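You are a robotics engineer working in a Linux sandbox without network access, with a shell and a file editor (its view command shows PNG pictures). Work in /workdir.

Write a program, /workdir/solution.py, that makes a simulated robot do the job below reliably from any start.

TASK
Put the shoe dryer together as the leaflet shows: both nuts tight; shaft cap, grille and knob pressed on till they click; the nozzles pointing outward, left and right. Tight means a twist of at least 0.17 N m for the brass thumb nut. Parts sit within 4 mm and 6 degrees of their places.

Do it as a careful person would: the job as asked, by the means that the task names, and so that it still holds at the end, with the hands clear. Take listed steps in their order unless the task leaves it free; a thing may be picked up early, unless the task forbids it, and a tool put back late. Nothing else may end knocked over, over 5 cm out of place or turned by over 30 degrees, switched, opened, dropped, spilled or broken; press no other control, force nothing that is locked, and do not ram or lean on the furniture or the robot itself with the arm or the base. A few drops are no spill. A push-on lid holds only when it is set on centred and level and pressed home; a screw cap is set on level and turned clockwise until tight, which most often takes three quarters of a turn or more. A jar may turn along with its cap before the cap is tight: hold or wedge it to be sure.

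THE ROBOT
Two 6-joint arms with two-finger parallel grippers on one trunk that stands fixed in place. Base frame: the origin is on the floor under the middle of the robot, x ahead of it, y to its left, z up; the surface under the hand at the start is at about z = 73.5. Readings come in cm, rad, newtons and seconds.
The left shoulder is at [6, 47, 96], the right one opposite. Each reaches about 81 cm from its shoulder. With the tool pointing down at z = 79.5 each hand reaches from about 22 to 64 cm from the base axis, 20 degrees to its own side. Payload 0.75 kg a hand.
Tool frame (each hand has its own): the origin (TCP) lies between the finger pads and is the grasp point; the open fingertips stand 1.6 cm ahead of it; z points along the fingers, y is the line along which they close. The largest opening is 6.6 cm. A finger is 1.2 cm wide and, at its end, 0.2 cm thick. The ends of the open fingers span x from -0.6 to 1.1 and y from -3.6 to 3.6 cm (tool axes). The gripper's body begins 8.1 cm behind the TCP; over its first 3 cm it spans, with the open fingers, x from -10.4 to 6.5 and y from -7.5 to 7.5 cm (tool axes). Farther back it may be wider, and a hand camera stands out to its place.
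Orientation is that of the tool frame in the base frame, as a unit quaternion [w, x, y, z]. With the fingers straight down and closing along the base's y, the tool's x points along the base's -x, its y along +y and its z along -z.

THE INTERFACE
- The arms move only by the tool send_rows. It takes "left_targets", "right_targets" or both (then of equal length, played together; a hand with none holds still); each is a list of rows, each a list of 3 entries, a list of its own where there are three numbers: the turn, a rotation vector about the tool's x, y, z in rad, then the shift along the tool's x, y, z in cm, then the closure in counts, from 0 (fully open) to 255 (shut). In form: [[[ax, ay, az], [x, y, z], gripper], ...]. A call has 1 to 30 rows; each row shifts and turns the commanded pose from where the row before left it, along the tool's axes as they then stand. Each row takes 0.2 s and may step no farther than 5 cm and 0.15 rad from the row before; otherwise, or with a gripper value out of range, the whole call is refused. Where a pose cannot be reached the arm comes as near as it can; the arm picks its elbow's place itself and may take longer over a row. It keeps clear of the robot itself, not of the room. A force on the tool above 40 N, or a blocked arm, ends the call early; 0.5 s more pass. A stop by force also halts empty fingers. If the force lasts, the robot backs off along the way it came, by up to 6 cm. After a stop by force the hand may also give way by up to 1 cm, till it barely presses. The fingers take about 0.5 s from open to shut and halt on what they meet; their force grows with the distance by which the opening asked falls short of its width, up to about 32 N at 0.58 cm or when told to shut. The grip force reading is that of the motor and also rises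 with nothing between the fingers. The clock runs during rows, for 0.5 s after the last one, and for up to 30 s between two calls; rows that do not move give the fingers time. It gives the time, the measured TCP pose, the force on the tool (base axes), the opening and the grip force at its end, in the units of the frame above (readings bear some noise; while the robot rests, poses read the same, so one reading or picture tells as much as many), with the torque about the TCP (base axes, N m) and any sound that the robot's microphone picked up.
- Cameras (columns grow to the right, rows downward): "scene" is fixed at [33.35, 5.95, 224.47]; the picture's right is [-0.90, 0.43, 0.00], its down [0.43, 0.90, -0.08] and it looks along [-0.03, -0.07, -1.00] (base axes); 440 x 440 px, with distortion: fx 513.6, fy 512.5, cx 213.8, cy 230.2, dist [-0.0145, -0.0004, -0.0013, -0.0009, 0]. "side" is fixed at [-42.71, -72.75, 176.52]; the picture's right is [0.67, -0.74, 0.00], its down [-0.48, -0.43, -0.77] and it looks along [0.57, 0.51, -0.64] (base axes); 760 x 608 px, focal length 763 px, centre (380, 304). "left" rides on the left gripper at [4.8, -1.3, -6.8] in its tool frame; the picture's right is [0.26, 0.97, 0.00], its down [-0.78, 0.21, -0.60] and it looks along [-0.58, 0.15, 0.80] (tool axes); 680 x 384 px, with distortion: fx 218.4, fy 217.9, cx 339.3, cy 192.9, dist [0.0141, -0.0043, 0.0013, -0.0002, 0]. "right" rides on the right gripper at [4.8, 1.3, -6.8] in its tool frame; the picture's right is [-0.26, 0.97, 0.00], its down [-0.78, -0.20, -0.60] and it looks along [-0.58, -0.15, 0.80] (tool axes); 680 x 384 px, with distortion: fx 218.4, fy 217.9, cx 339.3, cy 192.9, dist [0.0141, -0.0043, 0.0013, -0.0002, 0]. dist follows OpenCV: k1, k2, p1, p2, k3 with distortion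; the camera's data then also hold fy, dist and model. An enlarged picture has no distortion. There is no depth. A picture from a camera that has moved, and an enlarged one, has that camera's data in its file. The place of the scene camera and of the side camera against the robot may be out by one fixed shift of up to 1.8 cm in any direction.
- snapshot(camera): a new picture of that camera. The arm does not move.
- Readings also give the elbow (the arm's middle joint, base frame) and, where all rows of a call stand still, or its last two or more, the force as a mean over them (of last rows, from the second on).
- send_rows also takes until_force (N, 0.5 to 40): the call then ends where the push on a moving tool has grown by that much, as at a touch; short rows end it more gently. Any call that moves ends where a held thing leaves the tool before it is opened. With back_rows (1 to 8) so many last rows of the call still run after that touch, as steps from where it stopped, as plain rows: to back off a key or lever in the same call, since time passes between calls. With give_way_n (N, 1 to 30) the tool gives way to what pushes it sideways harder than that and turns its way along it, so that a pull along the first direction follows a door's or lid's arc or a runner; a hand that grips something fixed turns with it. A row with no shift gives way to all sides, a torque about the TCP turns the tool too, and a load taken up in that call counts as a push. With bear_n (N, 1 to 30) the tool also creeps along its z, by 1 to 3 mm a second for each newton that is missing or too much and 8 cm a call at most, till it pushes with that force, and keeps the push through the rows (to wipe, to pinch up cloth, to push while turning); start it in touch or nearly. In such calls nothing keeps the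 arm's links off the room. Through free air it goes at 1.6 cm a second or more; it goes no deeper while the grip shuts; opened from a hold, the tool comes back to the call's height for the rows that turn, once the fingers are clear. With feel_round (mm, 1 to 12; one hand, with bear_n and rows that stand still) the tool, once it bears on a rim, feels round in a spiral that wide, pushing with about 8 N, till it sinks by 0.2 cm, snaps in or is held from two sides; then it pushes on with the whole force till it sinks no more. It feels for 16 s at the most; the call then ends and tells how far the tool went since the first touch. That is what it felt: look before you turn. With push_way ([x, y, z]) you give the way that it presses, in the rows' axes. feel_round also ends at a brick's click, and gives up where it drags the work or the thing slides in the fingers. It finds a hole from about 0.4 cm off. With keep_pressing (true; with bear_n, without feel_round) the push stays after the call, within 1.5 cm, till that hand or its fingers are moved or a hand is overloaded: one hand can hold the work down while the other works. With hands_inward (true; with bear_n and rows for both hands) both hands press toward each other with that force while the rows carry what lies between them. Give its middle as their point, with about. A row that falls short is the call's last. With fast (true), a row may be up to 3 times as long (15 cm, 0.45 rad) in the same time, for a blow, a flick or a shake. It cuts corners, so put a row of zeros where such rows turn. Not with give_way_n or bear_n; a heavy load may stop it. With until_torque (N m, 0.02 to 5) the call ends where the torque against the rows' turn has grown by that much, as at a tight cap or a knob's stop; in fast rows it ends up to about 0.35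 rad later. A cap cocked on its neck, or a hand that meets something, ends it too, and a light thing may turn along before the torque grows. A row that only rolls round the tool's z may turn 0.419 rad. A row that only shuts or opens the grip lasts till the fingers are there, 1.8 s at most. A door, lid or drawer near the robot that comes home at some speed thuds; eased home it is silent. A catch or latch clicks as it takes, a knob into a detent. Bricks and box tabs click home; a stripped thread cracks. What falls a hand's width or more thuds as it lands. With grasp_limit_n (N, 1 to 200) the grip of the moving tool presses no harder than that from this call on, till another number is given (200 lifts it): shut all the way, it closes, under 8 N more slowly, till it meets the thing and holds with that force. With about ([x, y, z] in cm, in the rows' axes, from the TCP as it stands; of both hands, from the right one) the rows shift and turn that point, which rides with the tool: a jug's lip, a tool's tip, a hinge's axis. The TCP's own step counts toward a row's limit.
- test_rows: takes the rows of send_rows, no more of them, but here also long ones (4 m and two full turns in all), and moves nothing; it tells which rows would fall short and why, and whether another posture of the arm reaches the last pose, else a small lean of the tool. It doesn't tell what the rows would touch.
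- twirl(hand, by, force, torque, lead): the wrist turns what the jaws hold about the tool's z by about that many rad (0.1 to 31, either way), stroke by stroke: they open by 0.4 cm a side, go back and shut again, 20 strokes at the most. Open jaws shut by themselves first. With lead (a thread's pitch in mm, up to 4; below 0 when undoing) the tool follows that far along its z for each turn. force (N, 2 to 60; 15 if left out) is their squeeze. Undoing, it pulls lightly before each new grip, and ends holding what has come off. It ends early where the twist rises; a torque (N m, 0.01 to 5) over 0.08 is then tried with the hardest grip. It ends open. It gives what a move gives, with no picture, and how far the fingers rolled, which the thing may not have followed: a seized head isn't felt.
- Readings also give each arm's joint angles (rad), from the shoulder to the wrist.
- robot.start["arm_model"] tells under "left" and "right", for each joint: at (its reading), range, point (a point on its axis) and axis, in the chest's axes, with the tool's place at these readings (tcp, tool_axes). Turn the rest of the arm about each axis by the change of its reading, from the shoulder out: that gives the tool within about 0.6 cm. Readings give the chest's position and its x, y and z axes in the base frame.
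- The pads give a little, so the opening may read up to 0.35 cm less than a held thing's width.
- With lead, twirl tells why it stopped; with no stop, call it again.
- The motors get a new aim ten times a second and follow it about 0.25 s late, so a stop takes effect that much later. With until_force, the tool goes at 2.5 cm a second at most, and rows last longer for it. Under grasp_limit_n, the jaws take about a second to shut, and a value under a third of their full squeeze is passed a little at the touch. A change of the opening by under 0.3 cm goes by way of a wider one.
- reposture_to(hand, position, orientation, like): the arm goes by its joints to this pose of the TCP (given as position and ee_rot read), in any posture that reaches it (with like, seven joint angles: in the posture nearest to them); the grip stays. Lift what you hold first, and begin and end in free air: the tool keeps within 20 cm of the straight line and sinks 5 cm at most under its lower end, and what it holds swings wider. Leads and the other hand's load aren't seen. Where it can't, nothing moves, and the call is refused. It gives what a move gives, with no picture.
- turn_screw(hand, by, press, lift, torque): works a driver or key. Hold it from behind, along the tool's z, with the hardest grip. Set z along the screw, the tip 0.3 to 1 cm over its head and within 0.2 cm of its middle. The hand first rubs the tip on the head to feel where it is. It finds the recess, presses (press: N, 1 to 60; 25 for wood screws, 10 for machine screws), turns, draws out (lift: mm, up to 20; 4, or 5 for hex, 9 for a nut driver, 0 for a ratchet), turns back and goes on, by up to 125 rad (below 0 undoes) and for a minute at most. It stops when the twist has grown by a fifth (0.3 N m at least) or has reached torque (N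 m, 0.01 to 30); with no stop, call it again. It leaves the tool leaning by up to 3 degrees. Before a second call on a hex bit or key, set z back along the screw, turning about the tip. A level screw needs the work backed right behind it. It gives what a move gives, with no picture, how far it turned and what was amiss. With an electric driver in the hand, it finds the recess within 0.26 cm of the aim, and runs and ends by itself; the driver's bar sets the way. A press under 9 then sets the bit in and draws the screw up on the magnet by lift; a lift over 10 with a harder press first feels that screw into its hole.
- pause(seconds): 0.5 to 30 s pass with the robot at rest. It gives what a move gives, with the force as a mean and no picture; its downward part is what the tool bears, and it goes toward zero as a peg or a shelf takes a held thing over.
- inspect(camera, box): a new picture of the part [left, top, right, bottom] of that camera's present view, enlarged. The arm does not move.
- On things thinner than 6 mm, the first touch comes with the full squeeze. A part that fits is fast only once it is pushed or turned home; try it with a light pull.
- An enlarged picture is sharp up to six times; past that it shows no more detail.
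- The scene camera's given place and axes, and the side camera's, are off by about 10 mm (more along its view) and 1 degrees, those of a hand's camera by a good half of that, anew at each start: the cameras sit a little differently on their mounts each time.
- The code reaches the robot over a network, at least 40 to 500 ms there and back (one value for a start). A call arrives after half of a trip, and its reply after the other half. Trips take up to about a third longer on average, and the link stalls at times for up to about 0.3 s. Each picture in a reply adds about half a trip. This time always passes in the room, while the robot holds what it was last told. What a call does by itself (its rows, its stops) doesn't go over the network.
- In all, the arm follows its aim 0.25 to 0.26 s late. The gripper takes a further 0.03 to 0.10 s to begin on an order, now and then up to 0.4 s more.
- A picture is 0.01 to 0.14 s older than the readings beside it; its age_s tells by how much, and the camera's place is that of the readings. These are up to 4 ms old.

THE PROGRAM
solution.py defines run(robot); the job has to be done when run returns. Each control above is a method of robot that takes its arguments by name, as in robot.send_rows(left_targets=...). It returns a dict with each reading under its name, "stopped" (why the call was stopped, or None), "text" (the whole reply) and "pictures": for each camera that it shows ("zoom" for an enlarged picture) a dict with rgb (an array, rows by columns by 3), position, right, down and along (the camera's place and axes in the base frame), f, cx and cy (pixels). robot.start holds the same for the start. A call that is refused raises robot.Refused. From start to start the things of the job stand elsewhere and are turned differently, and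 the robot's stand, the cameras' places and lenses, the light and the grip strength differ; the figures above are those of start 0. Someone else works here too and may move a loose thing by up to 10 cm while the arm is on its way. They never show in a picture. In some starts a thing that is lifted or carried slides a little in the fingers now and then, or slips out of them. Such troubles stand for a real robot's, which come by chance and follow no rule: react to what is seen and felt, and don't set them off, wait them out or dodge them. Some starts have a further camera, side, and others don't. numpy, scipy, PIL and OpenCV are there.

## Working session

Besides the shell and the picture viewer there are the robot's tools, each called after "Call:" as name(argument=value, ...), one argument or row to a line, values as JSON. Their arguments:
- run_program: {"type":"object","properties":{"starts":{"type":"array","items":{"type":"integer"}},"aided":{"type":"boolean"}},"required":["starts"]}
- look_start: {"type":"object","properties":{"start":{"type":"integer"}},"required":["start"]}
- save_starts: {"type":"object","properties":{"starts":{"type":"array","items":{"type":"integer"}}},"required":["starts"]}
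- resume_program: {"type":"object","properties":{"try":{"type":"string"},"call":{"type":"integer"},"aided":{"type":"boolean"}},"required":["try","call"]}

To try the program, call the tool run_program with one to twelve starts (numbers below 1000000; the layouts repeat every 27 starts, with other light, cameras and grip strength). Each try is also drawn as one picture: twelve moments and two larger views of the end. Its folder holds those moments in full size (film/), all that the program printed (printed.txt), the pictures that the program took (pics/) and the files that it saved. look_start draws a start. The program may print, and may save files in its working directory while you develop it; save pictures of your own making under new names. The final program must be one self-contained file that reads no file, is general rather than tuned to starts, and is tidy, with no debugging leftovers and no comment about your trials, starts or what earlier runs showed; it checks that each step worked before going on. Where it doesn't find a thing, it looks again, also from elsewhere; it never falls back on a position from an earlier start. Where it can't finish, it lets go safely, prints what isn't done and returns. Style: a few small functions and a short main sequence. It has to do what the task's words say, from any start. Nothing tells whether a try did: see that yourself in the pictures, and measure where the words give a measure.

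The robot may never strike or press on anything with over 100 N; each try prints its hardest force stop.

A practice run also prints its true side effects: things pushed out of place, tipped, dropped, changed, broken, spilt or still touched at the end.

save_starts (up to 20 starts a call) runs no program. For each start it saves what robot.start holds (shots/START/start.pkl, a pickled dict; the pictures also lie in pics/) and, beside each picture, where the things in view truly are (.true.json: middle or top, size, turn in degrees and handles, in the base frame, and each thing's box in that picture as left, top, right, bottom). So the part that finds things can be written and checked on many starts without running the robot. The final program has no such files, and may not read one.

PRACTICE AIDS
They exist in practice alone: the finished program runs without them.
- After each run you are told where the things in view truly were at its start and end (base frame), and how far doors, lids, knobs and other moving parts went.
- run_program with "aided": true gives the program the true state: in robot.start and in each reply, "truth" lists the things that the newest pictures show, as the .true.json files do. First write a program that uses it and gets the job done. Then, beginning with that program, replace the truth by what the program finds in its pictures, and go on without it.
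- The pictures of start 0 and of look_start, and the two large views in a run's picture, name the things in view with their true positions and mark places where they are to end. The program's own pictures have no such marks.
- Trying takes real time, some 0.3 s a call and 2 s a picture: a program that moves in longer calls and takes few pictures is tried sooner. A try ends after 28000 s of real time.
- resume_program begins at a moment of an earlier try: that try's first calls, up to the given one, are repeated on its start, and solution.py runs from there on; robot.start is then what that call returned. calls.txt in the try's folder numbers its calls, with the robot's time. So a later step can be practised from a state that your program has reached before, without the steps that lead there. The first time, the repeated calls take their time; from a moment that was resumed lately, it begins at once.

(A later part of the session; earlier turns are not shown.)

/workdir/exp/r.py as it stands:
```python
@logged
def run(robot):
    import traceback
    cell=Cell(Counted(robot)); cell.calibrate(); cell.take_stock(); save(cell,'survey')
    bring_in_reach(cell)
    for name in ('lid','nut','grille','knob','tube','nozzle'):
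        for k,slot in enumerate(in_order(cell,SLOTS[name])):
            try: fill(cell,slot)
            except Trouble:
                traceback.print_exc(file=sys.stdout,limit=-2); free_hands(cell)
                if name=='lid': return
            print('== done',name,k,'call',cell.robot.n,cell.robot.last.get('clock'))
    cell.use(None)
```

```bash
cd /workdir; for d in runs/020*; do echo $d; grep 'SITE\|MOVE\|Trouble\|FINAL\|TEXT\|tugged\|snapped\|Error\|== done' $d/log.txt | cut -c1-140; done
```

```text
runs/020_start0
SITE [41.52 -4.61 73.7 ] [32.52 -3.11 73.7 ]
MOVE knob right False 2.8 [ 28.98 -13.53  75.4 ] [ 0. -0. -1.] [ 36.1 -53.3  73.5]
MOVE nut left False 3.2 [25.64 10.51 75.3 ] [-0.  0. -1.] [34.5 31.5 73.5]
MOVE fan right False 4.1 [26.47 -5.02 75.4 ] [-0. -0. -1.] [ 47.3 -53.3  73.5]
  tugged [ 1.38 -0.42  0.03 -0.13 -0.82 -1.4 ] [9.7 3.  3.6] None
MOVE lid left True 2.1 [43.72 26.31 75.19] [ 0.01 -0.12 -0.99] [33.4 -3.8 79.7]
Trouble: the lid is not in the fingers
    raise Trouble(f"the {thing.kind} is not in the fingers")
<run_path>.Trouble: the lid is not in the fingers
    raise Trouble(f"the {arm.side} arm was stopped: {stopped}")
<run_path>.Trouble: the left arm was stopped: stopped in row 1 (left hand): the held thing left the tool; the commanded pose is now the meas
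runs/020_start19
SITE [39.2   6.69 73.7 ] [39.2   6.69 73.7 ]
MOVE lid left True 1.2 [37.52 37.11 75.15] [ 0. -0. -1.] [39.2   6.69 79.7 ]
  FINAL lid True [-0.01 -0.14 -0.06 -0.39  0.16  0.09]
== done lid 0 call 71 None
MOVE nut left True 3.4 [51.42 16.11 75.3 ] [-0. -0. -1.] [45.31  6.54 80.1 ]
  FINAL nut True [ 0.41  0.09  0.73  0.23  0.19 -0.25]
== done nut 0 call 122 None
MOVE short tube right False 4.7 [56.75 -9.95 78.61] [ 0.3   0.22 -0.93] [ 34.5 -48.5  73.5]
MOVE nut right False 15.0 [56.43 -3.42 75.49] [ 0.25  0.43 -0.87] [ 56.9 -45.3  73.5]
MOVE nut right True 6.3 [ 57.29 -45.43  75.79] [-0.03  0.11 -0.99] [34.3  6.6 80.1]
  FINAL nut True [-0.06  0.25  1.35  0.13  0.01  0.11]
== done nut 1 call 229 None
MOVE grille right True 3.8 [ 24.77 -14.02  75.7 ] [-0.37 -0.08 -0.93] [39.6   6.11 79.82]
    TEXT 251 heard: snap
   snapped True
  FINAL grille True [ 0.04  0.1  -0.04  0.16 -0.43  0.04]
== done grille 0 call 257 None
MOVE knob left True 2.2 [24.33  0.46 75.4 ] [ 0.  0. -1.] [34.26  1.08 80.2 ]
    TEXT 292 heard: snap
   snapped True
  FINAL knob True [ 0.1   0.01 -0.21 -0.63  0.23  0.02]
== done knob 0 call 299 None
MOVE long tube right True 6.5 [ 50.77 -23.05  84.34] [-0.26  0.8  -0.54] [44.07 16.21 80.1 ]
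  FINAL long tube True [ 0.2   0.2  -0.06  0.23 -0.52 -0.  ]
== done tube 0 call 332 None
MOVE short tube right True 5.0 [ 34.91 -48.95  77.89] [-0.34  0.59 -0.73] [36.08 16.45 80.1 ]
  FINAL short tube True [ 0.02  0.13 -0.06 -0.09 -0.09 -0.04]
== done tube 1 call 365 None
MOVE long tube right True 1.4 [ 22.34 -22.99  84.15] [-0.12 -0.   -0.99] [43.44 -4.18 80.1 ]
  FINAL long tube True [-0.08 -0.32  0.06 -1.58  0.46  0.02]
== done tube 2 call 393 None
MOVE short tube right True 1.0 [ 29.6  -30.17  78.5 ] [ 0. -0. -1.] [35.46 -3.89 80.1 ]
  FINAL short tube True [ 0.15  0.06 -0.18  0.36 -0.27 -0.03]
== done tube 3 call 422 None
MOVE nozzle right True 10.1 [ 39.29 -25.78  76.5 ] [-0.72  0.42 -0.55] [44.   16.17 92.3 ]
  FINAL nozzle True [ 0.17  0.22 -0.3   0.68 -0.47  0.45]
== done nozzle 0 call 453 None
MOVE nozzle right True 8.3 [ 39.82 -18.48  76.57] [-0.55  0.39 -0.74] [36.   16.45 86.3 ]
  FINAL nozzle False [ 0.21  0.32  0.79  6.1  -2.8  -0.06]
== done nozzle 1 call 489 None
MOVE nozzle right True 4.5 [ 46.26 -39.35  75.47] [-0.22  0.07 -0.97] [43.29 -4.22 92.3 ]
  FINAL nozzle True [-0.09 -0.3  -0.62 -1.95  0.08 -0.28]
== done nozzle 2 call 514 None
MOVE nozzle right True 9.4 [ 51.57 -19.54  76.31] [ 0.13 -0.22 -0.97] [35.37 -3.62 86.3 ]
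    TEXT 545 right hand out of reach, approached as far as the arm can: row 2 (row 2: the arm would meet the robot's body; short by 0.9 cm a
  FINAL nozzle True [ 0.09  0.03 -0.49 -0.71  1.9  -4.08]
== done nozzle 3 call 546 None
    TEXT 547 heard: thud, thud
runs/020_start7
SITE [42.77  1.56 73.7 ] [33.77  4.56 73.7 ]
  tugged [ 0.97  0.38  0.01 -0.04 -0.91  1.12] [ 7.4 -4.7 -3.9] None
MOVE lid left True 1.6 [44.74 36.93 75.15] [ 0. -0. -1.] [34.81  5.13 79.7 ]
  FINAL lid True [ 0.16 -0.15 -0.16 -0.11 -0.19 -0.21]
== done lid 0 call 84 None
MOVE nut left False 6.7 [57.39  7.59 75.49] [ 0.4  -0.29 -0.87] [44.1 28.3 73.5]
MOVE nut left True 1.6 [44.1  28.35 76.13] [ 0.  0. -1.] [40.22  6.46 80.1 ]
  FINAL nut True [-0.13  0.24  0.61 -0.1   0.12  0.06]
== done nut 0 call 167 None
MOVE nut right True 2.0 [ 55.4  -29.78  75.3 ] [-0. -0. -1.] [29.42  3.94 80.1 ]
  FINAL nut False [ 0.    0.    0.88 -0.   -0.    0.04]
== done nut 1 call 229 None
MOVE grille right True 2.0 [ 50.92 -45.04  75.46] [ 0.03 -0.26 -0.97] [34.59  4.98 79.82]
Trouble: the grille is not where it was
MOVE grille right True 2.0 [ 50.13 -45.25  75.46] [ 0.08 -0.25 -0.97] [34.59  4.98 79.82]
    TEXT 254 right hand out of reach, approached as far as the arm can: row 24 (row 24: joint 6 at its end (1 is at the shoulder); short by 
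Trouble: the grille does not go in
MOVE grille right True 2.0 [ 31.02 -46.53  75.46] [-0.17 -0.19 -0.97] [34.59  4.98 79.82]
Trouble: the grille does not go in
MOVE grille right True 2.0 [ 31.34 -46.53  75.46] [-0.21 -0.15 -0.97] [34.59  4.98 79.82]
Trouble: the grille does not go in
    raise Trouble(f"the {slot.kind} does not go in")
<run_path>.Trouble: the grille does not go in
== done grille 0 call 726 None
MOVE knob right True 2.4 [ 32.36 -33.87  75.4 ] [ 0.  0. -1.] [30.72 -1.28 80.2 ]
    TEXT 772 heard: snap
   snapped True
    TEXT 775 heard: snap
  FINAL knob True [-0.13 -0.53 -0.32  0.85  1.07 -0.01]
== done knob 0 call 778 None
MOVE long tube right True 4.2 [ 36.67 -23.92  83.82] [-0.21  0.66 -0.72] [35.93 15.07 80.1 ]
Trouble: the long tube does not go in
    raise Trouble(f"the {slot.kind} does not go in")
<run_path>.Trouble: the long tube does not go in
    raise Trouble(f"the {thing.kind} did not stay where it was put")
<run_path>.Trouble: the long tube did not stay where it was put
== done tube 0 call 894 None
MOVE short tube right True 2.9 [ 25.76 -27.95  78.61] [-0.19  0.32 -0.93] [27.76 12.84 80.1 ]
Trouble: the short tube is not where it was
MOVE short tube right True 4.8 [ 69.19 -23.89  78.65] [ 0.55  0.24 -0.8 ] [27.76 12.84 80.1 ]
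  FINAL short tube False [-0.15 -0.31  1.07 -1.15 -0.41 -0.04]
== done tube 1 call 965 None
MOVE long tube right True 0.8 [ 31.9  -17.57  81.9 ] [-0. -0. -1.] [40.78 -4.85 80.1 ]
  FINAL long tube True [-0.13  0.4  -0.04  0.06  0.15 -0.06]
== done tube 2 call 996 None
MOVE short tube left True 6.4 [58.73  1.1  78.65] [ 0.63 -0.28 -0.72] [33.24 -7.16 80.1 ]
  FINAL short tube True [ 0.52 -0.1  -0.1   0.2   0.12  0.05]
== done tube 3 call 1024 None
MOVE nozzle right True 6.9 [ 58.75 -16.89  75.68] [ 0.7   0.15 -0.69] [34.96 14.76 92.3 ]
  FINAL nozzle False [-0.05  0.01 -0.8  -0.51  0.02  0.37]
== done nozzle 0 call 1054 None
MOVE nozzle right True 8.7 [ 65.65 -37.85  75.33] [ 0.22  0.66 -0.72] [27.3  12.44 86.3 ]
Trouble: the fingers do not get round the nozzle
MOVE nozzle right True 8.5 [ 65.9  -37.66  75.3 ] [ 0.27  0.65 -0.71] [27.3  12.44 86.3 ]
Trouble: the fingers do not get round the nozzle
MOVE nozzle right True 8.1 [ 65.82 -37.59  75.22] [ 0.29  0.6  -0.74] [27.3  12.44 86.3 ]
Trouble: the fingers do not get round the nozzle
MOVE nozzle right True 7.8 [ 66.22 -37.44  75.24] [ 0.35  0.56 -0.75] [27.3  12.44 86.3 ]
  FINAL nozzle False [0.05 0.15 0.38 0.92 0.07 0.69]
== done nozzle 1 call 1138 None
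Trouble: there is no way to get at the part
Trouble: there is no way to get at the part
Trouble: there is no way to get at the part
Trouble: there is no way to get at the part
    raise Trouble("there is no way to get at the part")
<run_path>.Trouble: there is no way to get at the part
== done nozzle 2 call 1167 None
Trouble: there is no way to get at the part
Trouble: there is no way to get at the part
Trouble: there is no way to get at the part
Trouble: there is no way to get at the part
    raise Trouble("there is no way to get at the part")
<run_path>.Trouble: there is no way to get at the part
== done nozzle 3 call 1194 None
runs/020_start9
    TEXT 2 left hand out of reach, approached as far as the arm can: row 1 (row 1: joint 5 at its end (1 is at the shoulder); short by 2.1 c
SITE [46.31 -3.86 73.7 ] [35.81  2.14 73.7 ]
MOVE nut right False 3.3 [34.4  -7.64 75.35] [ 0.12  0.   -0.99] [ 36.1 -53.3  73.5]
Trouble: the nut is not in the fingers
MOVE nut right False 3.5 [34.79 -7.9  75.29] [ 0.12 -0.   -0.99] [ 36.1 -53.3  73.5]
MOVE fan right False 5.6 [27.69  1.36 75.35] [ 0.12  0.03 -0.99] [ 28.1 -51.7  73.5]
MOVE knob right False 6.3 [ 34.92 -15.03  75.4 ] [ 0.  0. -1.] [ 34.5 -43.7  73.5]
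  tugged [ 0.68  0.07  0.1  -1.26 -0.64  0.86] [ 6.5 -4.8 -6.1] None
MOVE lid left True 2.0 [39.51 31.24 75.14] [-0. -0. -1.] [36.43  2.37 79.7 ]
  FINAL lid True [ 0.09  0.02 -0.06 -0.01  0.35  0.03]
== done lid 0 call 172 None
MOVE nut right True 8.1 [ 36.19 -53.42  76.06] [-0.06  0.1  -0.99] [42.1   2.64 80.1 ]
Trouble: the nut is not in the fingers
MOVE nut right True 8.1 [ 36.5  -52.43  75.35] [-0.1  -0.07 -0.99] [42.1   2.64 80.1 ]
  FINAL nut False [ 0.    0.    2.17 -0.    0.   -0.21]
== done nut 0 call 264 None
MOVE nut right True 2.7 [ 24.73 -30.28  75.3 ] [ 0. -0. -1.] [30.71  1.77 80.1 ]
Trouble: the nut is not in the fingers
MOVE nut right True 3.4 [ 22.12 -29.33  75.3 ] [ 0. -0. -1.] [30.71  1.77 80.1 ]
Trouble: the nut is not where it was
MOVE nut right True 3.4 [ 22.12 -29.33  75.3 ] [ 0. -0. -1.] [30.71  1.77 80.1 ]
    TEXT 307 heard: thud
    TEXT 308 heard: thud, thud, thud, thud
Trouble: the nut is not in the fingers
Trouble: no nut is to be seen
    raise Trouble(f"no {slot.kind} is to be seen")
<run_path>.Trouble: no nut is to be seen
== done nut 1 call 319 None
MOVE grille right True 3.5 [ 61.76 -20.41  75.66] [ 0.24  0.11 -0.97] [36.31  2.05 79.82]
Trouble: the fingers do not get round the grille
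MOVE grille right True 3.5 [ 61.76 -20.41  75.66] [ 0.24  0.11 -0.97] [36.31  2.05 79.82]
Trouble: the fingers do not get round the grille
MOVE grille right True 3.5 [ 61.76 -20.41  75.66] [ 0.24  0.11 -0.97] [36.31  2.05 79.82]
Trouble: the fingers do not get round the grille
MOVE grille right True 3.5 [ 61.76 -20.41  75.66] [ 0.24  0.11 -0.97] [36.31  2.05 79.82]
Trouble: the fingers do not get round the grille
    raise Trouble(f"the fingers do not get round the {thing.kind}")
<run_path>.Trouble: the fingers do not get round the grille
== done grille 0 call 381 765.5
MOVE knob right True 4.6 [ 34.52 -43.41  75.59] [-0.15  0.48 -0.87] [41.24  7.5  80.2 ]
    TEXT 421 heard: snap
   snapped True
  FINAL knob True [ 0.09  0.34 -0.16  0.23 -0.19 -0.01]
== done knob 0 call 426 None
MOVE long tube right True 3.1 [ 50.69 -52.03  84.34] [-0.33  0.37 -0.87] [31.78 12.   80.1 ]
  FINAL long tube True [ 0.11  0.18 -0.08  0.03  0.03 -0.02]
== done tube 0 call 451 None
MOVE short tube right True 5.6 [ 28.19 -39.35  78.07] [-0.51  0.57 -0.64] [39.78 12.4  80.1 ]
  FINAL short tube True [ 0.08  0.18 -0.03 -0.27  0.09  0.02]
== done tube 1 call 478 None
MOVE short tube right True 0.8 [ 50.02 -23.84  78.5 ] [ 0. -0. -1.] [40.79 -7.97 80.1 ]
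  FINAL short tube True [ 0.11  0.05 -0.11  0.08 -0.43 -0.1 ]
== done tube 2 call 509 None
MOVE long tube right True 0.8 [ 57.61 -35.02  84.2 ] [ 0. -0. -1.] [32.83 -8.35 80.1 ]
  FINAL long tube True [ 0.02  0.12 -0.25  0.3   0.04 -0.08]
== done tube 3 call 540 None
MOVE nozzle right False 9.6 [ 36.71 -22.38  75.63] [ 0.01 -0.04 -1.  ] [ 55.3 -30.9  73.5]
MOVE nozzle right True 7.2 [ 55.   -30.54  75.03] [ 0.3  -0.53 -0.79] [39.81 12.45 86.3 ]
  FINAL nozzle True [ 0.02  0.01 -0.51 -0.71  0.15  0.15]
== done nozzle 0 call 589 None
MOVE nozzle right True 7.6 [ 57.42 -42.12  76.25] [ 0.47  0.46 -0.75] [31.77 12.   92.3 ]
  FINAL nozzle True [ 0.13 -0.03 -0.46  0.09 -1.21 -2.46]
== done nozzle 1 call 619 None
MOVE nozzle right True 3.6 [ 35.5  -30.49  75.63] [-0.   -0.05 -1.  ] [40.77 -7.98 86.3 ]
  FINAL nozzle True [-0.06  0.05 -0.43  0.45 -0.57 -0.99]
== done nozzle 2 call 646 None
Trouble: there is no way to get at the part
Trouble: there is no way to get at the part
Trouble: there is no way to get at the part
Trouble: there is no way to get at the part
    raise Trouble("there is no way to get at the part")
<run_path>.Trouble: there is no way to get at the part
== done nozzle 3 call 674 None
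```

```bash
cd /workdir; ls; wc -l src/*.py exp/common.py exp/r.py
```

```text
build.py
cal_models.py
calib.py
dev.py
ed.py
ex.py
exp
grid.py
hfits.pkl
kcal.pkl
kin.py
lg
mo.py
mont.py
mounts.pkl
par_h.pkl
par_p.pkl
pics
pl.py
rect.py
runs
shots
solution.py
src
start0
t1.py
t10.py
t11.py
t12.py
t13.py
t14.py
t15.py
t16.py
t16a.log
t16b.log
t17.py
t18.py
t19.py
t2.log
t2.py
t20.py
t3.py
t4.py
t5.py
t6.py
t7.py
t8.py
t9.py
truth.py
v
  242 src/a_geom.py
  135 src/b_models.py
  187 src/c_track.py
  141 src/d_chain.py
  181 src/e_arm.py
  186 src/f_find.py
  134 src/g_plan.py
  230 src/h_bench.py
  164 src/i_cell.py
  213 src/j_hands.py
   72 src/k_job.py
   47 exp/common.py
   13 exp/r.py
 1945 total
```

```bash
cd /workdir; cat src/j_hands.py src/k_job.py exp/common.py exp/r.py
```

```text
# ---------------------------------------------------------------- picking up and putting on

def unspun(kind, T, like):
    """A round thing's pose T, turned about its axis to be nearest to another."""
    return pose(T[:3, 3], between(like[:3, 2], T[:3, 2]) @ like[:3, :3]) if kind in ROUND else T


def hover_over(thing, tool):
    """The tool drawn back till its fingertips are clear of the thing."""
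    return backed(tool, 3.6 - carry(inv(tool) @ thing.T, thing.shape.corners)[:, 2].min())


def track(cell, arm, thing, reach):
    """Measure a standing thing's pose from close by."""
    view = cell.screened(arm.look(thing.middle(), thing.shape.radius + reach), thing)
    tilt = 8 if thing.kind == "nozzle" else 0.7
    fit = locate(thing.shape, [view], thing.T, doubt((2, 2, 0.25), (tilt, tilt, 15)), reach)
    print("  track", thing.kind, round(fit.score, 2), fit.count, offset(fit.T, thing.T)[:3], offset(fit.T, thing.T)[3:] / DEG)  #dbg
    show(view, (thing.shape, fit.T))  #dbg
    if fit.score < 0.35 or fit.count < 40:
        return False
    thing.T = unspun(thing.kind, fit.T, thing.T)
    return True


def check_hold(cell, arm, view=None, reach=0.6):
    """Measure how the load sits in the fingers."""
    thing = arm.load
    if arm.width < GRIPS[thing.kind].width - 0.6:
        arm.load = None
        raise Trouble(f"the {thing.kind} is not in the fingers")
    view = view or arm.look(thing.middle(), thing.shape.radius + 0.6)
    fit = locate(thing.shape, [view], thing.T, doubt((0.4, 0.15, 0.3), (2, 5, 3), arm.tool()[:3, :3]), reach)
    print("  hold", round(fit.score, 2), fit.count, arm.width, offset(inv(arm.tool()) @ fit.T, arm.held) * np.r_[1, 1, 1, [1 / DEG] * 3])  #dbg
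    show(view, (thing.shape, fit.T))  #dbg
    if fit.score > 0.3:
        thing.T = unspun(thing.kind, fit.T, thing.T)
        arm.held = inv(arm.tool()) @ thing.T


def pick(cell, move):
    arm, thing = cell.use(move.side), move.thing
    grip = inv(thing.T) @ move.pick
    arm.closure = closure_for(opening(thing.kind))
    cell.travel(arm, shifted(hover_over(thing, move.pick), UP))
    for look, reach in enumerate((2.0, 1.0, 0.6, 0.6)):
        before = thing.middle()
        if not track(cell, arm, thing, reach):
            raise Trouble(f"the {thing.kind} is not where it was")
        arm.glide(hover_over(thing, thing.T @ grip))
        if look and norm(thing.middle() - before) < 0.3:
            break
    arm.glide(backed(thing.T @ grip, 1.0), 1.0, until_force=12)
    if arm.ease(thing.T @ grip, 8) > 0.7:
        arm.glide(hover_over(thing, arm.tool()), 1.0)
        raise Trouble(f"the fingers do not get round the {thing.kind}")
    print("  at pick", offset(arm.tool(), thing.T @ grip)[:3])  #dbg
    arm.grip(0)
    arm.load, arm.held = thing, inv(arm.tool()) @ thing.T
    arm.follow(cell.rising(arm, arm.tool(), 4))
    check_hold(cell, arm)
    return arm


def tool_for(cell, arm, goal):
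    """The tool's pose that brings the load to the goal, in the handiest of its like turns."""
    kind = arm.load.kind
    turns = range(0, 360, 6) if kind in ROUND else [0, 180] if kind == "filter" else [0]
    tools = np.array([goal @ flat(0, 0, 0, a * DEG) @ inv(arm.held) for a in turns])
    cost = efforts(arm.chain, tools, cell.bench.terrain(arm.load), opening(kind, 0.9))
    return tools[np.argmin(np.where(np.isfinite(cost), cost, 99 + norm(arm.chain.wrist(tools), axis=1)))]


def goal_for(cell, slot, like):
    """The slot's pose, in the one of its equal turns that is nearest to another pose."""
    goals = [cell.bench.housing.T @ slot.place @ flat(0, 0, 0, a) for a in (0, math.pi * (slot.kind == "filter"))]
    return unspun(slot.kind, min(goals, key=lambda T: norm(T - like)), like)


def sight_seat(cell, arm, slot):
    """The slot's pose and the load's, measured in one enlarged view."""
    goal = goal_for(cell, slot, arm.load.T)
    rim = shifted(goal, UP * (slot.rim - slot.place[2, 3]))[:3, 3]
    view = arm.look((rim + arm.load.middle()) / 2, arm.load.shape.radius + 1.5 + norm(rim - arm.load.middle()) / 2)
    check_hold(cell, arm, view, 0.3)
    if slot.kind == "nozzle":
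        base = min((t for t in cell.bench.things if t.slot and "tube" in t.kind), key=lambda t: norm(t.T[:2, 3] - goal[:2, 3]))
        shape, view, unsure = base.shape, cell.screened(view, base), doubt((0.3, 0.3, 0.05), 0.7)
    else:
        base, (shape, view), unsure = cell.bench.housing, cell.landmark(view), doubt((0.15, 0.15, 0.05), 0.2)
    fit = locate(shape, [view], base.T, unsure, 0.3)
    seen = unspun(base.kind, fit.T, base.T) @ inv(base.T) @ goal if fit.score > 0.3 else goal
    print("  seat", round(fit.score, 2), fit.count, offset(seen, goal)[:3], "load off", offset(arm.load.T, seen) * np.r_[1, 1, 1, [1 / DEG] * 3])  #dbg
    show(view, (shape, fit.T))  #dbg
    return seen


def creep(arm, goal, lift):
    """Lower the load in small steps, steering it over its seat and feeling round; tell whether it went in."""
    calm, touches, arm.snapped = arm.force[2], 0, False
    for k in range(40):
        miss, push = offset(goal, arm.load.T), arm.force[2] - calm
        height = -miss[2] - lift
        print("     ", k, -miss[:2], round(height, 2), arm.force, miss[3:] / DEG)  #dbg
        if height < -min(0.28, lift - 0.08) or touches > 16:
            break
        touches += touches > 0 or push > 3 and height < 0.2
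        aside = 0.12 * (touches > 2) * np.array([math.cos(0.7 * touches), math.sin(0.7 * touches)])
        arm.nudge(np.r_[0.7 * (miss[:2] + aside), -0.14 if push < 3.5 else 0.05 * (push > 8), 0.3 * miss[3:]], arm.load.T[:3, 3])
    return height < -min(0.28, lift - 0.08)


def press(arm, goal):
    """Push the load straight down, harder and harder; tell whether it snapped."""
    for force in range(6, 36, 2):
        if not arm.snapped:
            arm.bear(force * UP, arm.held[:3, 3])
            print("   press", force, offset(arm.load.T, goal)[:3], arm.force, arm.lag / DEG)  #dbg
    return arm.snapped


def let_go(arm):
    thing, arm.load = arm.load, None
    arm.relax()
    arm.grip(opening(thing.kind, 1.0))
    arm.glide(hover_over(thing, arm.tool()), 1.0)


def put_down(cell, arm, goal):
    thing, tool = arm.load, tool_for(cell, arm, goal)
    goal = tool @ arm.held
    cell.travel(arm, shifted(tool, 3 * UP))
    check_hold(cell, arm)
    arm.glide(shifted(goal, UP) @ inv(arm.held), 1.0)
    arm.ease(shifted(goal, -UP) @ inv(arm.held), 4)
    let_go(arm)
    if not track(cell, arm, thing, 1.0):
        raise Trouble(f"the {thing.kind} did not stay where it was put")


def insert(cell, arm, slot):
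    """Bring the load to its slot and lower it in; tell the slot's pose."""
    goal, lift = cell.bench.housing.T @ slot.place, slot.rim - slot.place[2, 3]
    cell.travel(arm, shifted(tool_for(cell, arm, goal), UP * (lift + 3)))
    cell.sight_housing(arm, 1.0)
    for _ in range(3):
        arm.glide(shifted(sight_seat(cell, arm, slot), UP * (lift + 0.7)) @ inv(arm.held), 0.7)
        goal = sight_seat(cell, arm, slot)
        entered = creep(arm, goal, lift)
        cell.calibration.doubt_housing(0.1, 0.2 * DEG)
        if slot.kind == "nut":
            return goal
        if entered:
            arm.ease(shifted(goal, -0.5 * UP) @ inv(arm.held), 6)
            return sight_seat(cell, arm, slot)
        arm.glide(shifted(arm.tool(), 3 * UP), 0.7)
    raise Trouble(f"the {slot.kind} does not go in")


def tighten(cell, arm, goal):
    thing = arm.load
    arm.relax()
    sight_seat(cell, arm, [s for s in SLOTS["nut"] if norm((cell.bench.housing.T @ s.place - goal)[:3, 3]) < 2][0])  #dbg
    for k in range(8):
        arm.load = None
        arm.note(cell.robot.twirl(hand=arm.side, by=6.3 if k < 2 else 25, lead=1.0, torque=0.25))
        print(brief(arm.reply), "\n   tool", offset(arm.tool() @ arm.held, goal) * np.r_[1, 1, 1, [1 / DEG] * 3], arm.q[5])  #dbg
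        thing.T = unspun("nut", shifted(goal, UP * ((arm.tool() @ arm.held)[2, 3] - goal[2, 3])), thing.T)
        track(cell, arm, thing, 0.5)
        print("   nut", offset(thing.T, goal)[:3])  #dbg
        if arm.reply["stopped"] and k > 1:
            break
    arm.load, arm.lag, arm.held = thing, np.zeros(6), inv(arm.tool()) @ thing.T


def mount(cell, arm, slot):
    """Fit the load into its slot, let go and see that it sits."""
    thing, goal = arm.load, insert(cell, arm, slot)
    if slot.kind == "nut":
        tighten(cell, arm, goal)
    elif slot.kind in ("cap", "grille", "knob"):
        print("   snapped", press(arm, goal))
        sight_seat(cell, arm, slot)  #dbg
    let_go(arm)
    seen = track(cell, arm, thing, 0.5)
    print("  FINAL", thing.kind, seen, offset(thing.T, goal) * np.r_[1, 1, 1, [1 / DEG] * 3])  #dbg
    thing.slot, thing.T = slot, goal_for(cell, slot, thing.T)


def tug(cell, site):
    """Slide the housing to the site by one of its walls."""
    housing, move = cell.bench.housing, cell.bench.tugs(site, cell.bench.terrain())
    if move.cost == np.inf:
        raise Trouble("no hand gets at the housing's wall")
    arm, grip = cell.use(move.side), inv(housing.T) @ move.pick
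    arm.closure = closure_for(2.2)
    cell.travel(arm, backed(move.pick, 5))
    cell.sight_housing(arm, 1.0)
    arm.glide(backed(housing.T @ grip, 3))
    if arm.ease(housing.T @ grip, 8) < 0.7:
        arm.grip(0)
        grip = inv(housing.T) @ arm.tool()
        arm.glide(site @ grip, 1.0)
        print("  tugged", offset(arm.tool(), site @ grip) * np.r_[1, 1, 1, [1 / DEG] * 3], arm.force, arm.reply["stopped"])  #dbg
        arm.relax()
        T = arm.tool() @ inv(grip)
        cell.calibration.doubt_housing(1.5, 6 * DEG, T)
        cell.shift_housing(cell.calibration.housing())
        arm.grip(2.2)
    arm.glide(backed(arm.tool(), 5))
    cell.study_housing(move.side, 1, 5)


# ---------------------------------------------------------------- the job

def carry_out(cell, move, slot=None):
    if move.cost == np.inf:
        raise Trouble("there is no way to get at the part")
    print("MOVE", move.thing.kind, move.side, move.final, round(move.cost, 1), move.pick[:3, 3], move.pick[:3, 2], move.goal[:3, 3])  #dbg
    if move.final and slot.kind == "lid":
        arm = cell.use(move.side)
        cell.travel(arm, shifted(move.goal @ inv(move.thing.T) @ move.pick, 5 * UP))
        cell.sight_housing(arm, 1.0)
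    arm = pick(cell, move)
    if move.final:
        mount(cell, arm, slot)
    else:
        put_down(cell, arm, move.goal)


def free_hands(cell):
    """Set down whatever is held, and open the hands."""
    for arm in cell.arms.values():
        if arm.load and arm.width > GRIPS[arm.load.kind].width - 0.6:
            put_down(cell, arm, cell.bench.parking(arm.load, arm.chain, arm.held))
        arm.load = None


def persist(cell, step, done, tries=4):
    """Repeat a step till it is done; after trouble, look at the whole bench again."""
    for _ in range(14):
        if done():
            return
        try:
            step()
        except Trouble as trouble:
            print("Trouble:", trouble)
            tries -= 1
            if not tries:
                raise
            free_hands(cell)
            cell.take_stock()
    raise Trouble("the parts keep being in each other's way")


def bring_in_reach(cell):
    """Clear a way and slide the housing to where the arms can do every step."""
    bench = cell.bench
    site = bench.best_site()
    bench.reserved = bench.swept(site)
    print("SITE", bench.housing.T[:3, 3], site[:3, 3])  #dbg

    def step():
        way = [thing for thing in bench.loose() if bench.in_path(site, carry(thing.T, thing.shape.corners))]
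        carry_out(cell, cheapest(bench.aside(thing, []) for thing in way)) if way else tug(cell, site)

    persist(cell, step, lambda: norm((bench.housing.T - site)[:2, 3]) < 1.5)
    bench.reserved = []


def fill(cell, slot):
    def step():
        if not cell.bench.loose(slot.kind):
            raise Trouble(f"no {slot.kind} is to be seen")
        carry_out(cell, cell.bench.next_move(slot), slot)

    persist(cell, step, lambda: any(thing.slot is slot for thing in cell.bench.things))


def in_order(cell, slots):
    """Those far from the right shoulder first, and of these the low ones."""
    shoulder = cell.arms["right"].chain.shoulder
    return sorted(slots, key=lambda s: (-norm((cell.bench.housing.T @ s.place)[:2, 3] - shoulder[:2]) // 8, s.rim))


import pickle,sys,os
np.set_printoptions(precision=2,suppress=True,linewidth=200)
SHOWN=[0]
def show(view,*fits):
    im=(255*(view.rgb[:,:,::-1]/255.)**0.7).astype('u1').copy()
    for shape,T in fits:
        rows=view.visible(shape,T,3000)
        if len(rows):
            _,at,n=view.project(rows,T); d,s=view.nearest_edges(at,n,rows[:,6],3)
            for a,dd,ss in zip(at,d,s): cv2.circle(im,tuple(np.round(a*4).astype(int)),3,(0,255,0) if abs(dd)<1.5 and ss>.25 else (0,0,255),-1,cv2.LINE_AA,2)
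    os.makedirs('o',exist_ok=True); cv2.imwrite('o/%03d.jpg'%SHOWN[0],im); print('     [o%03d]'%SHOWN[0]); SHOWN[0]+=1
class Counted:
    def __init__(s,robot,n=0): s.r,s.n,s.start,s.Refused=robot,n,robot.start,robot.Refused
    def __getattr__(s,k):
        f=getattr(s.r,k)
        def g(**kw):
            s.n+=1; r=f(**kw); s.last=r
            for l in r['text'].splitlines():
                if any(w in l.lower() for w in('sound','click','heard','thud','short','crack')): print('    TEXT',s.n,l[:300])
            return r
        return g
def save(cell,tag):
    b=cell.bench; slots=[s for v in SLOTS.values() for s in v]
    st=dict(n=cell.robot.n,start=cell.robot.start,cal=(cell.calibration.state,cell.calibration.cover),busy=cell.busy,ground=b.ground,table=b.table,
      things=[(t.kind,t.T,[i for i,s in enumerate(slots) if s is t.slot]) for t in b.things],
      stiction={s:a.stiction for s,a in cell.arms.items()},arms={s:(a.lag,a.closure,b.things.index(a.load) if a.load else None,a.held,a.reply) for s,a in cell.arms.items()})
    import gzip; pickle.dump(st,gzip.open(f'st_{tag}.pkl','wb',1)); print('== saved',tag,'call',cell.robot.n,flush=True)
def restore(robot,f):
    import gzip; st=pickle.load(gzip.open(f)); robot=Counted(robot,st['n']); robot.start=st['start']; cell=Cell(robot); b=cell.bench; slots=[s for v in SLOTS.values() for s in v]
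    cell.calibration.state,cell.calibration.cover=st['cal']; cell.busy,b.ground,b.table=st['busy'],st['ground'],st['table']
    for k,T,i in st['things']: b.things.append(Thing(k,T)); b.things[-1].slot=slots[i[0]] if i else None
    for s,(lag,cl,ld,held,reply) in st['arms'].items():
        a=cell.arms[s]; a.lag,a.closure,a.load,a.held=lag,cl,None if ld is None else b.things[ld],held; a.note(reply)
        if 'stiction' in st: a.stiction=st['stiction'][s]
    return cell
def logged(f):
    def run(robot):
        sys.stdout=open('log.txt','w',buffering=1)
        try: f(robot)
        except Exception:
            import traceback; traceback.print_exc(file=sys.stdout)
        finally: sys.stdout.close(); sys.stdout=sys.__stdout__
    return run
def brief(r): return ' | '.join(l for l in r['text'].splitlines() if not any(l.startswith(w) for w in('left_pos','right_pos','left_ee','right_ee','chest','left_joint','right_joint','left_elbow','right_elbow','left_mean','right_mean','left_grasp','right_grasp')))
START=int(os.getcwd().split('start')[-1]) if 'start' in os.getcwd() else -1
@logged
def run(robot):
    import traceback
    cell=Cell(Counted(robot)); cell.calibrate(); cell.take_stock(); save(cell,'survey')
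    bring_in_reach(cell)
    for name in ('lid','nut','grille','knob','tube','nozzle'):
        for k,slot in enumerate(in_order(cell,SLOTS[name])):
            try: fill(cell,slot)
            except Trouble:
                traceback.print_exc(file=sys.stdout,limit=-2); free_hands(cell)
                if name=='lid': return
            print('== done',name,k,'call',cell.robot.n,cell.robot.last.get('clock'))
    cell.use(None)
```

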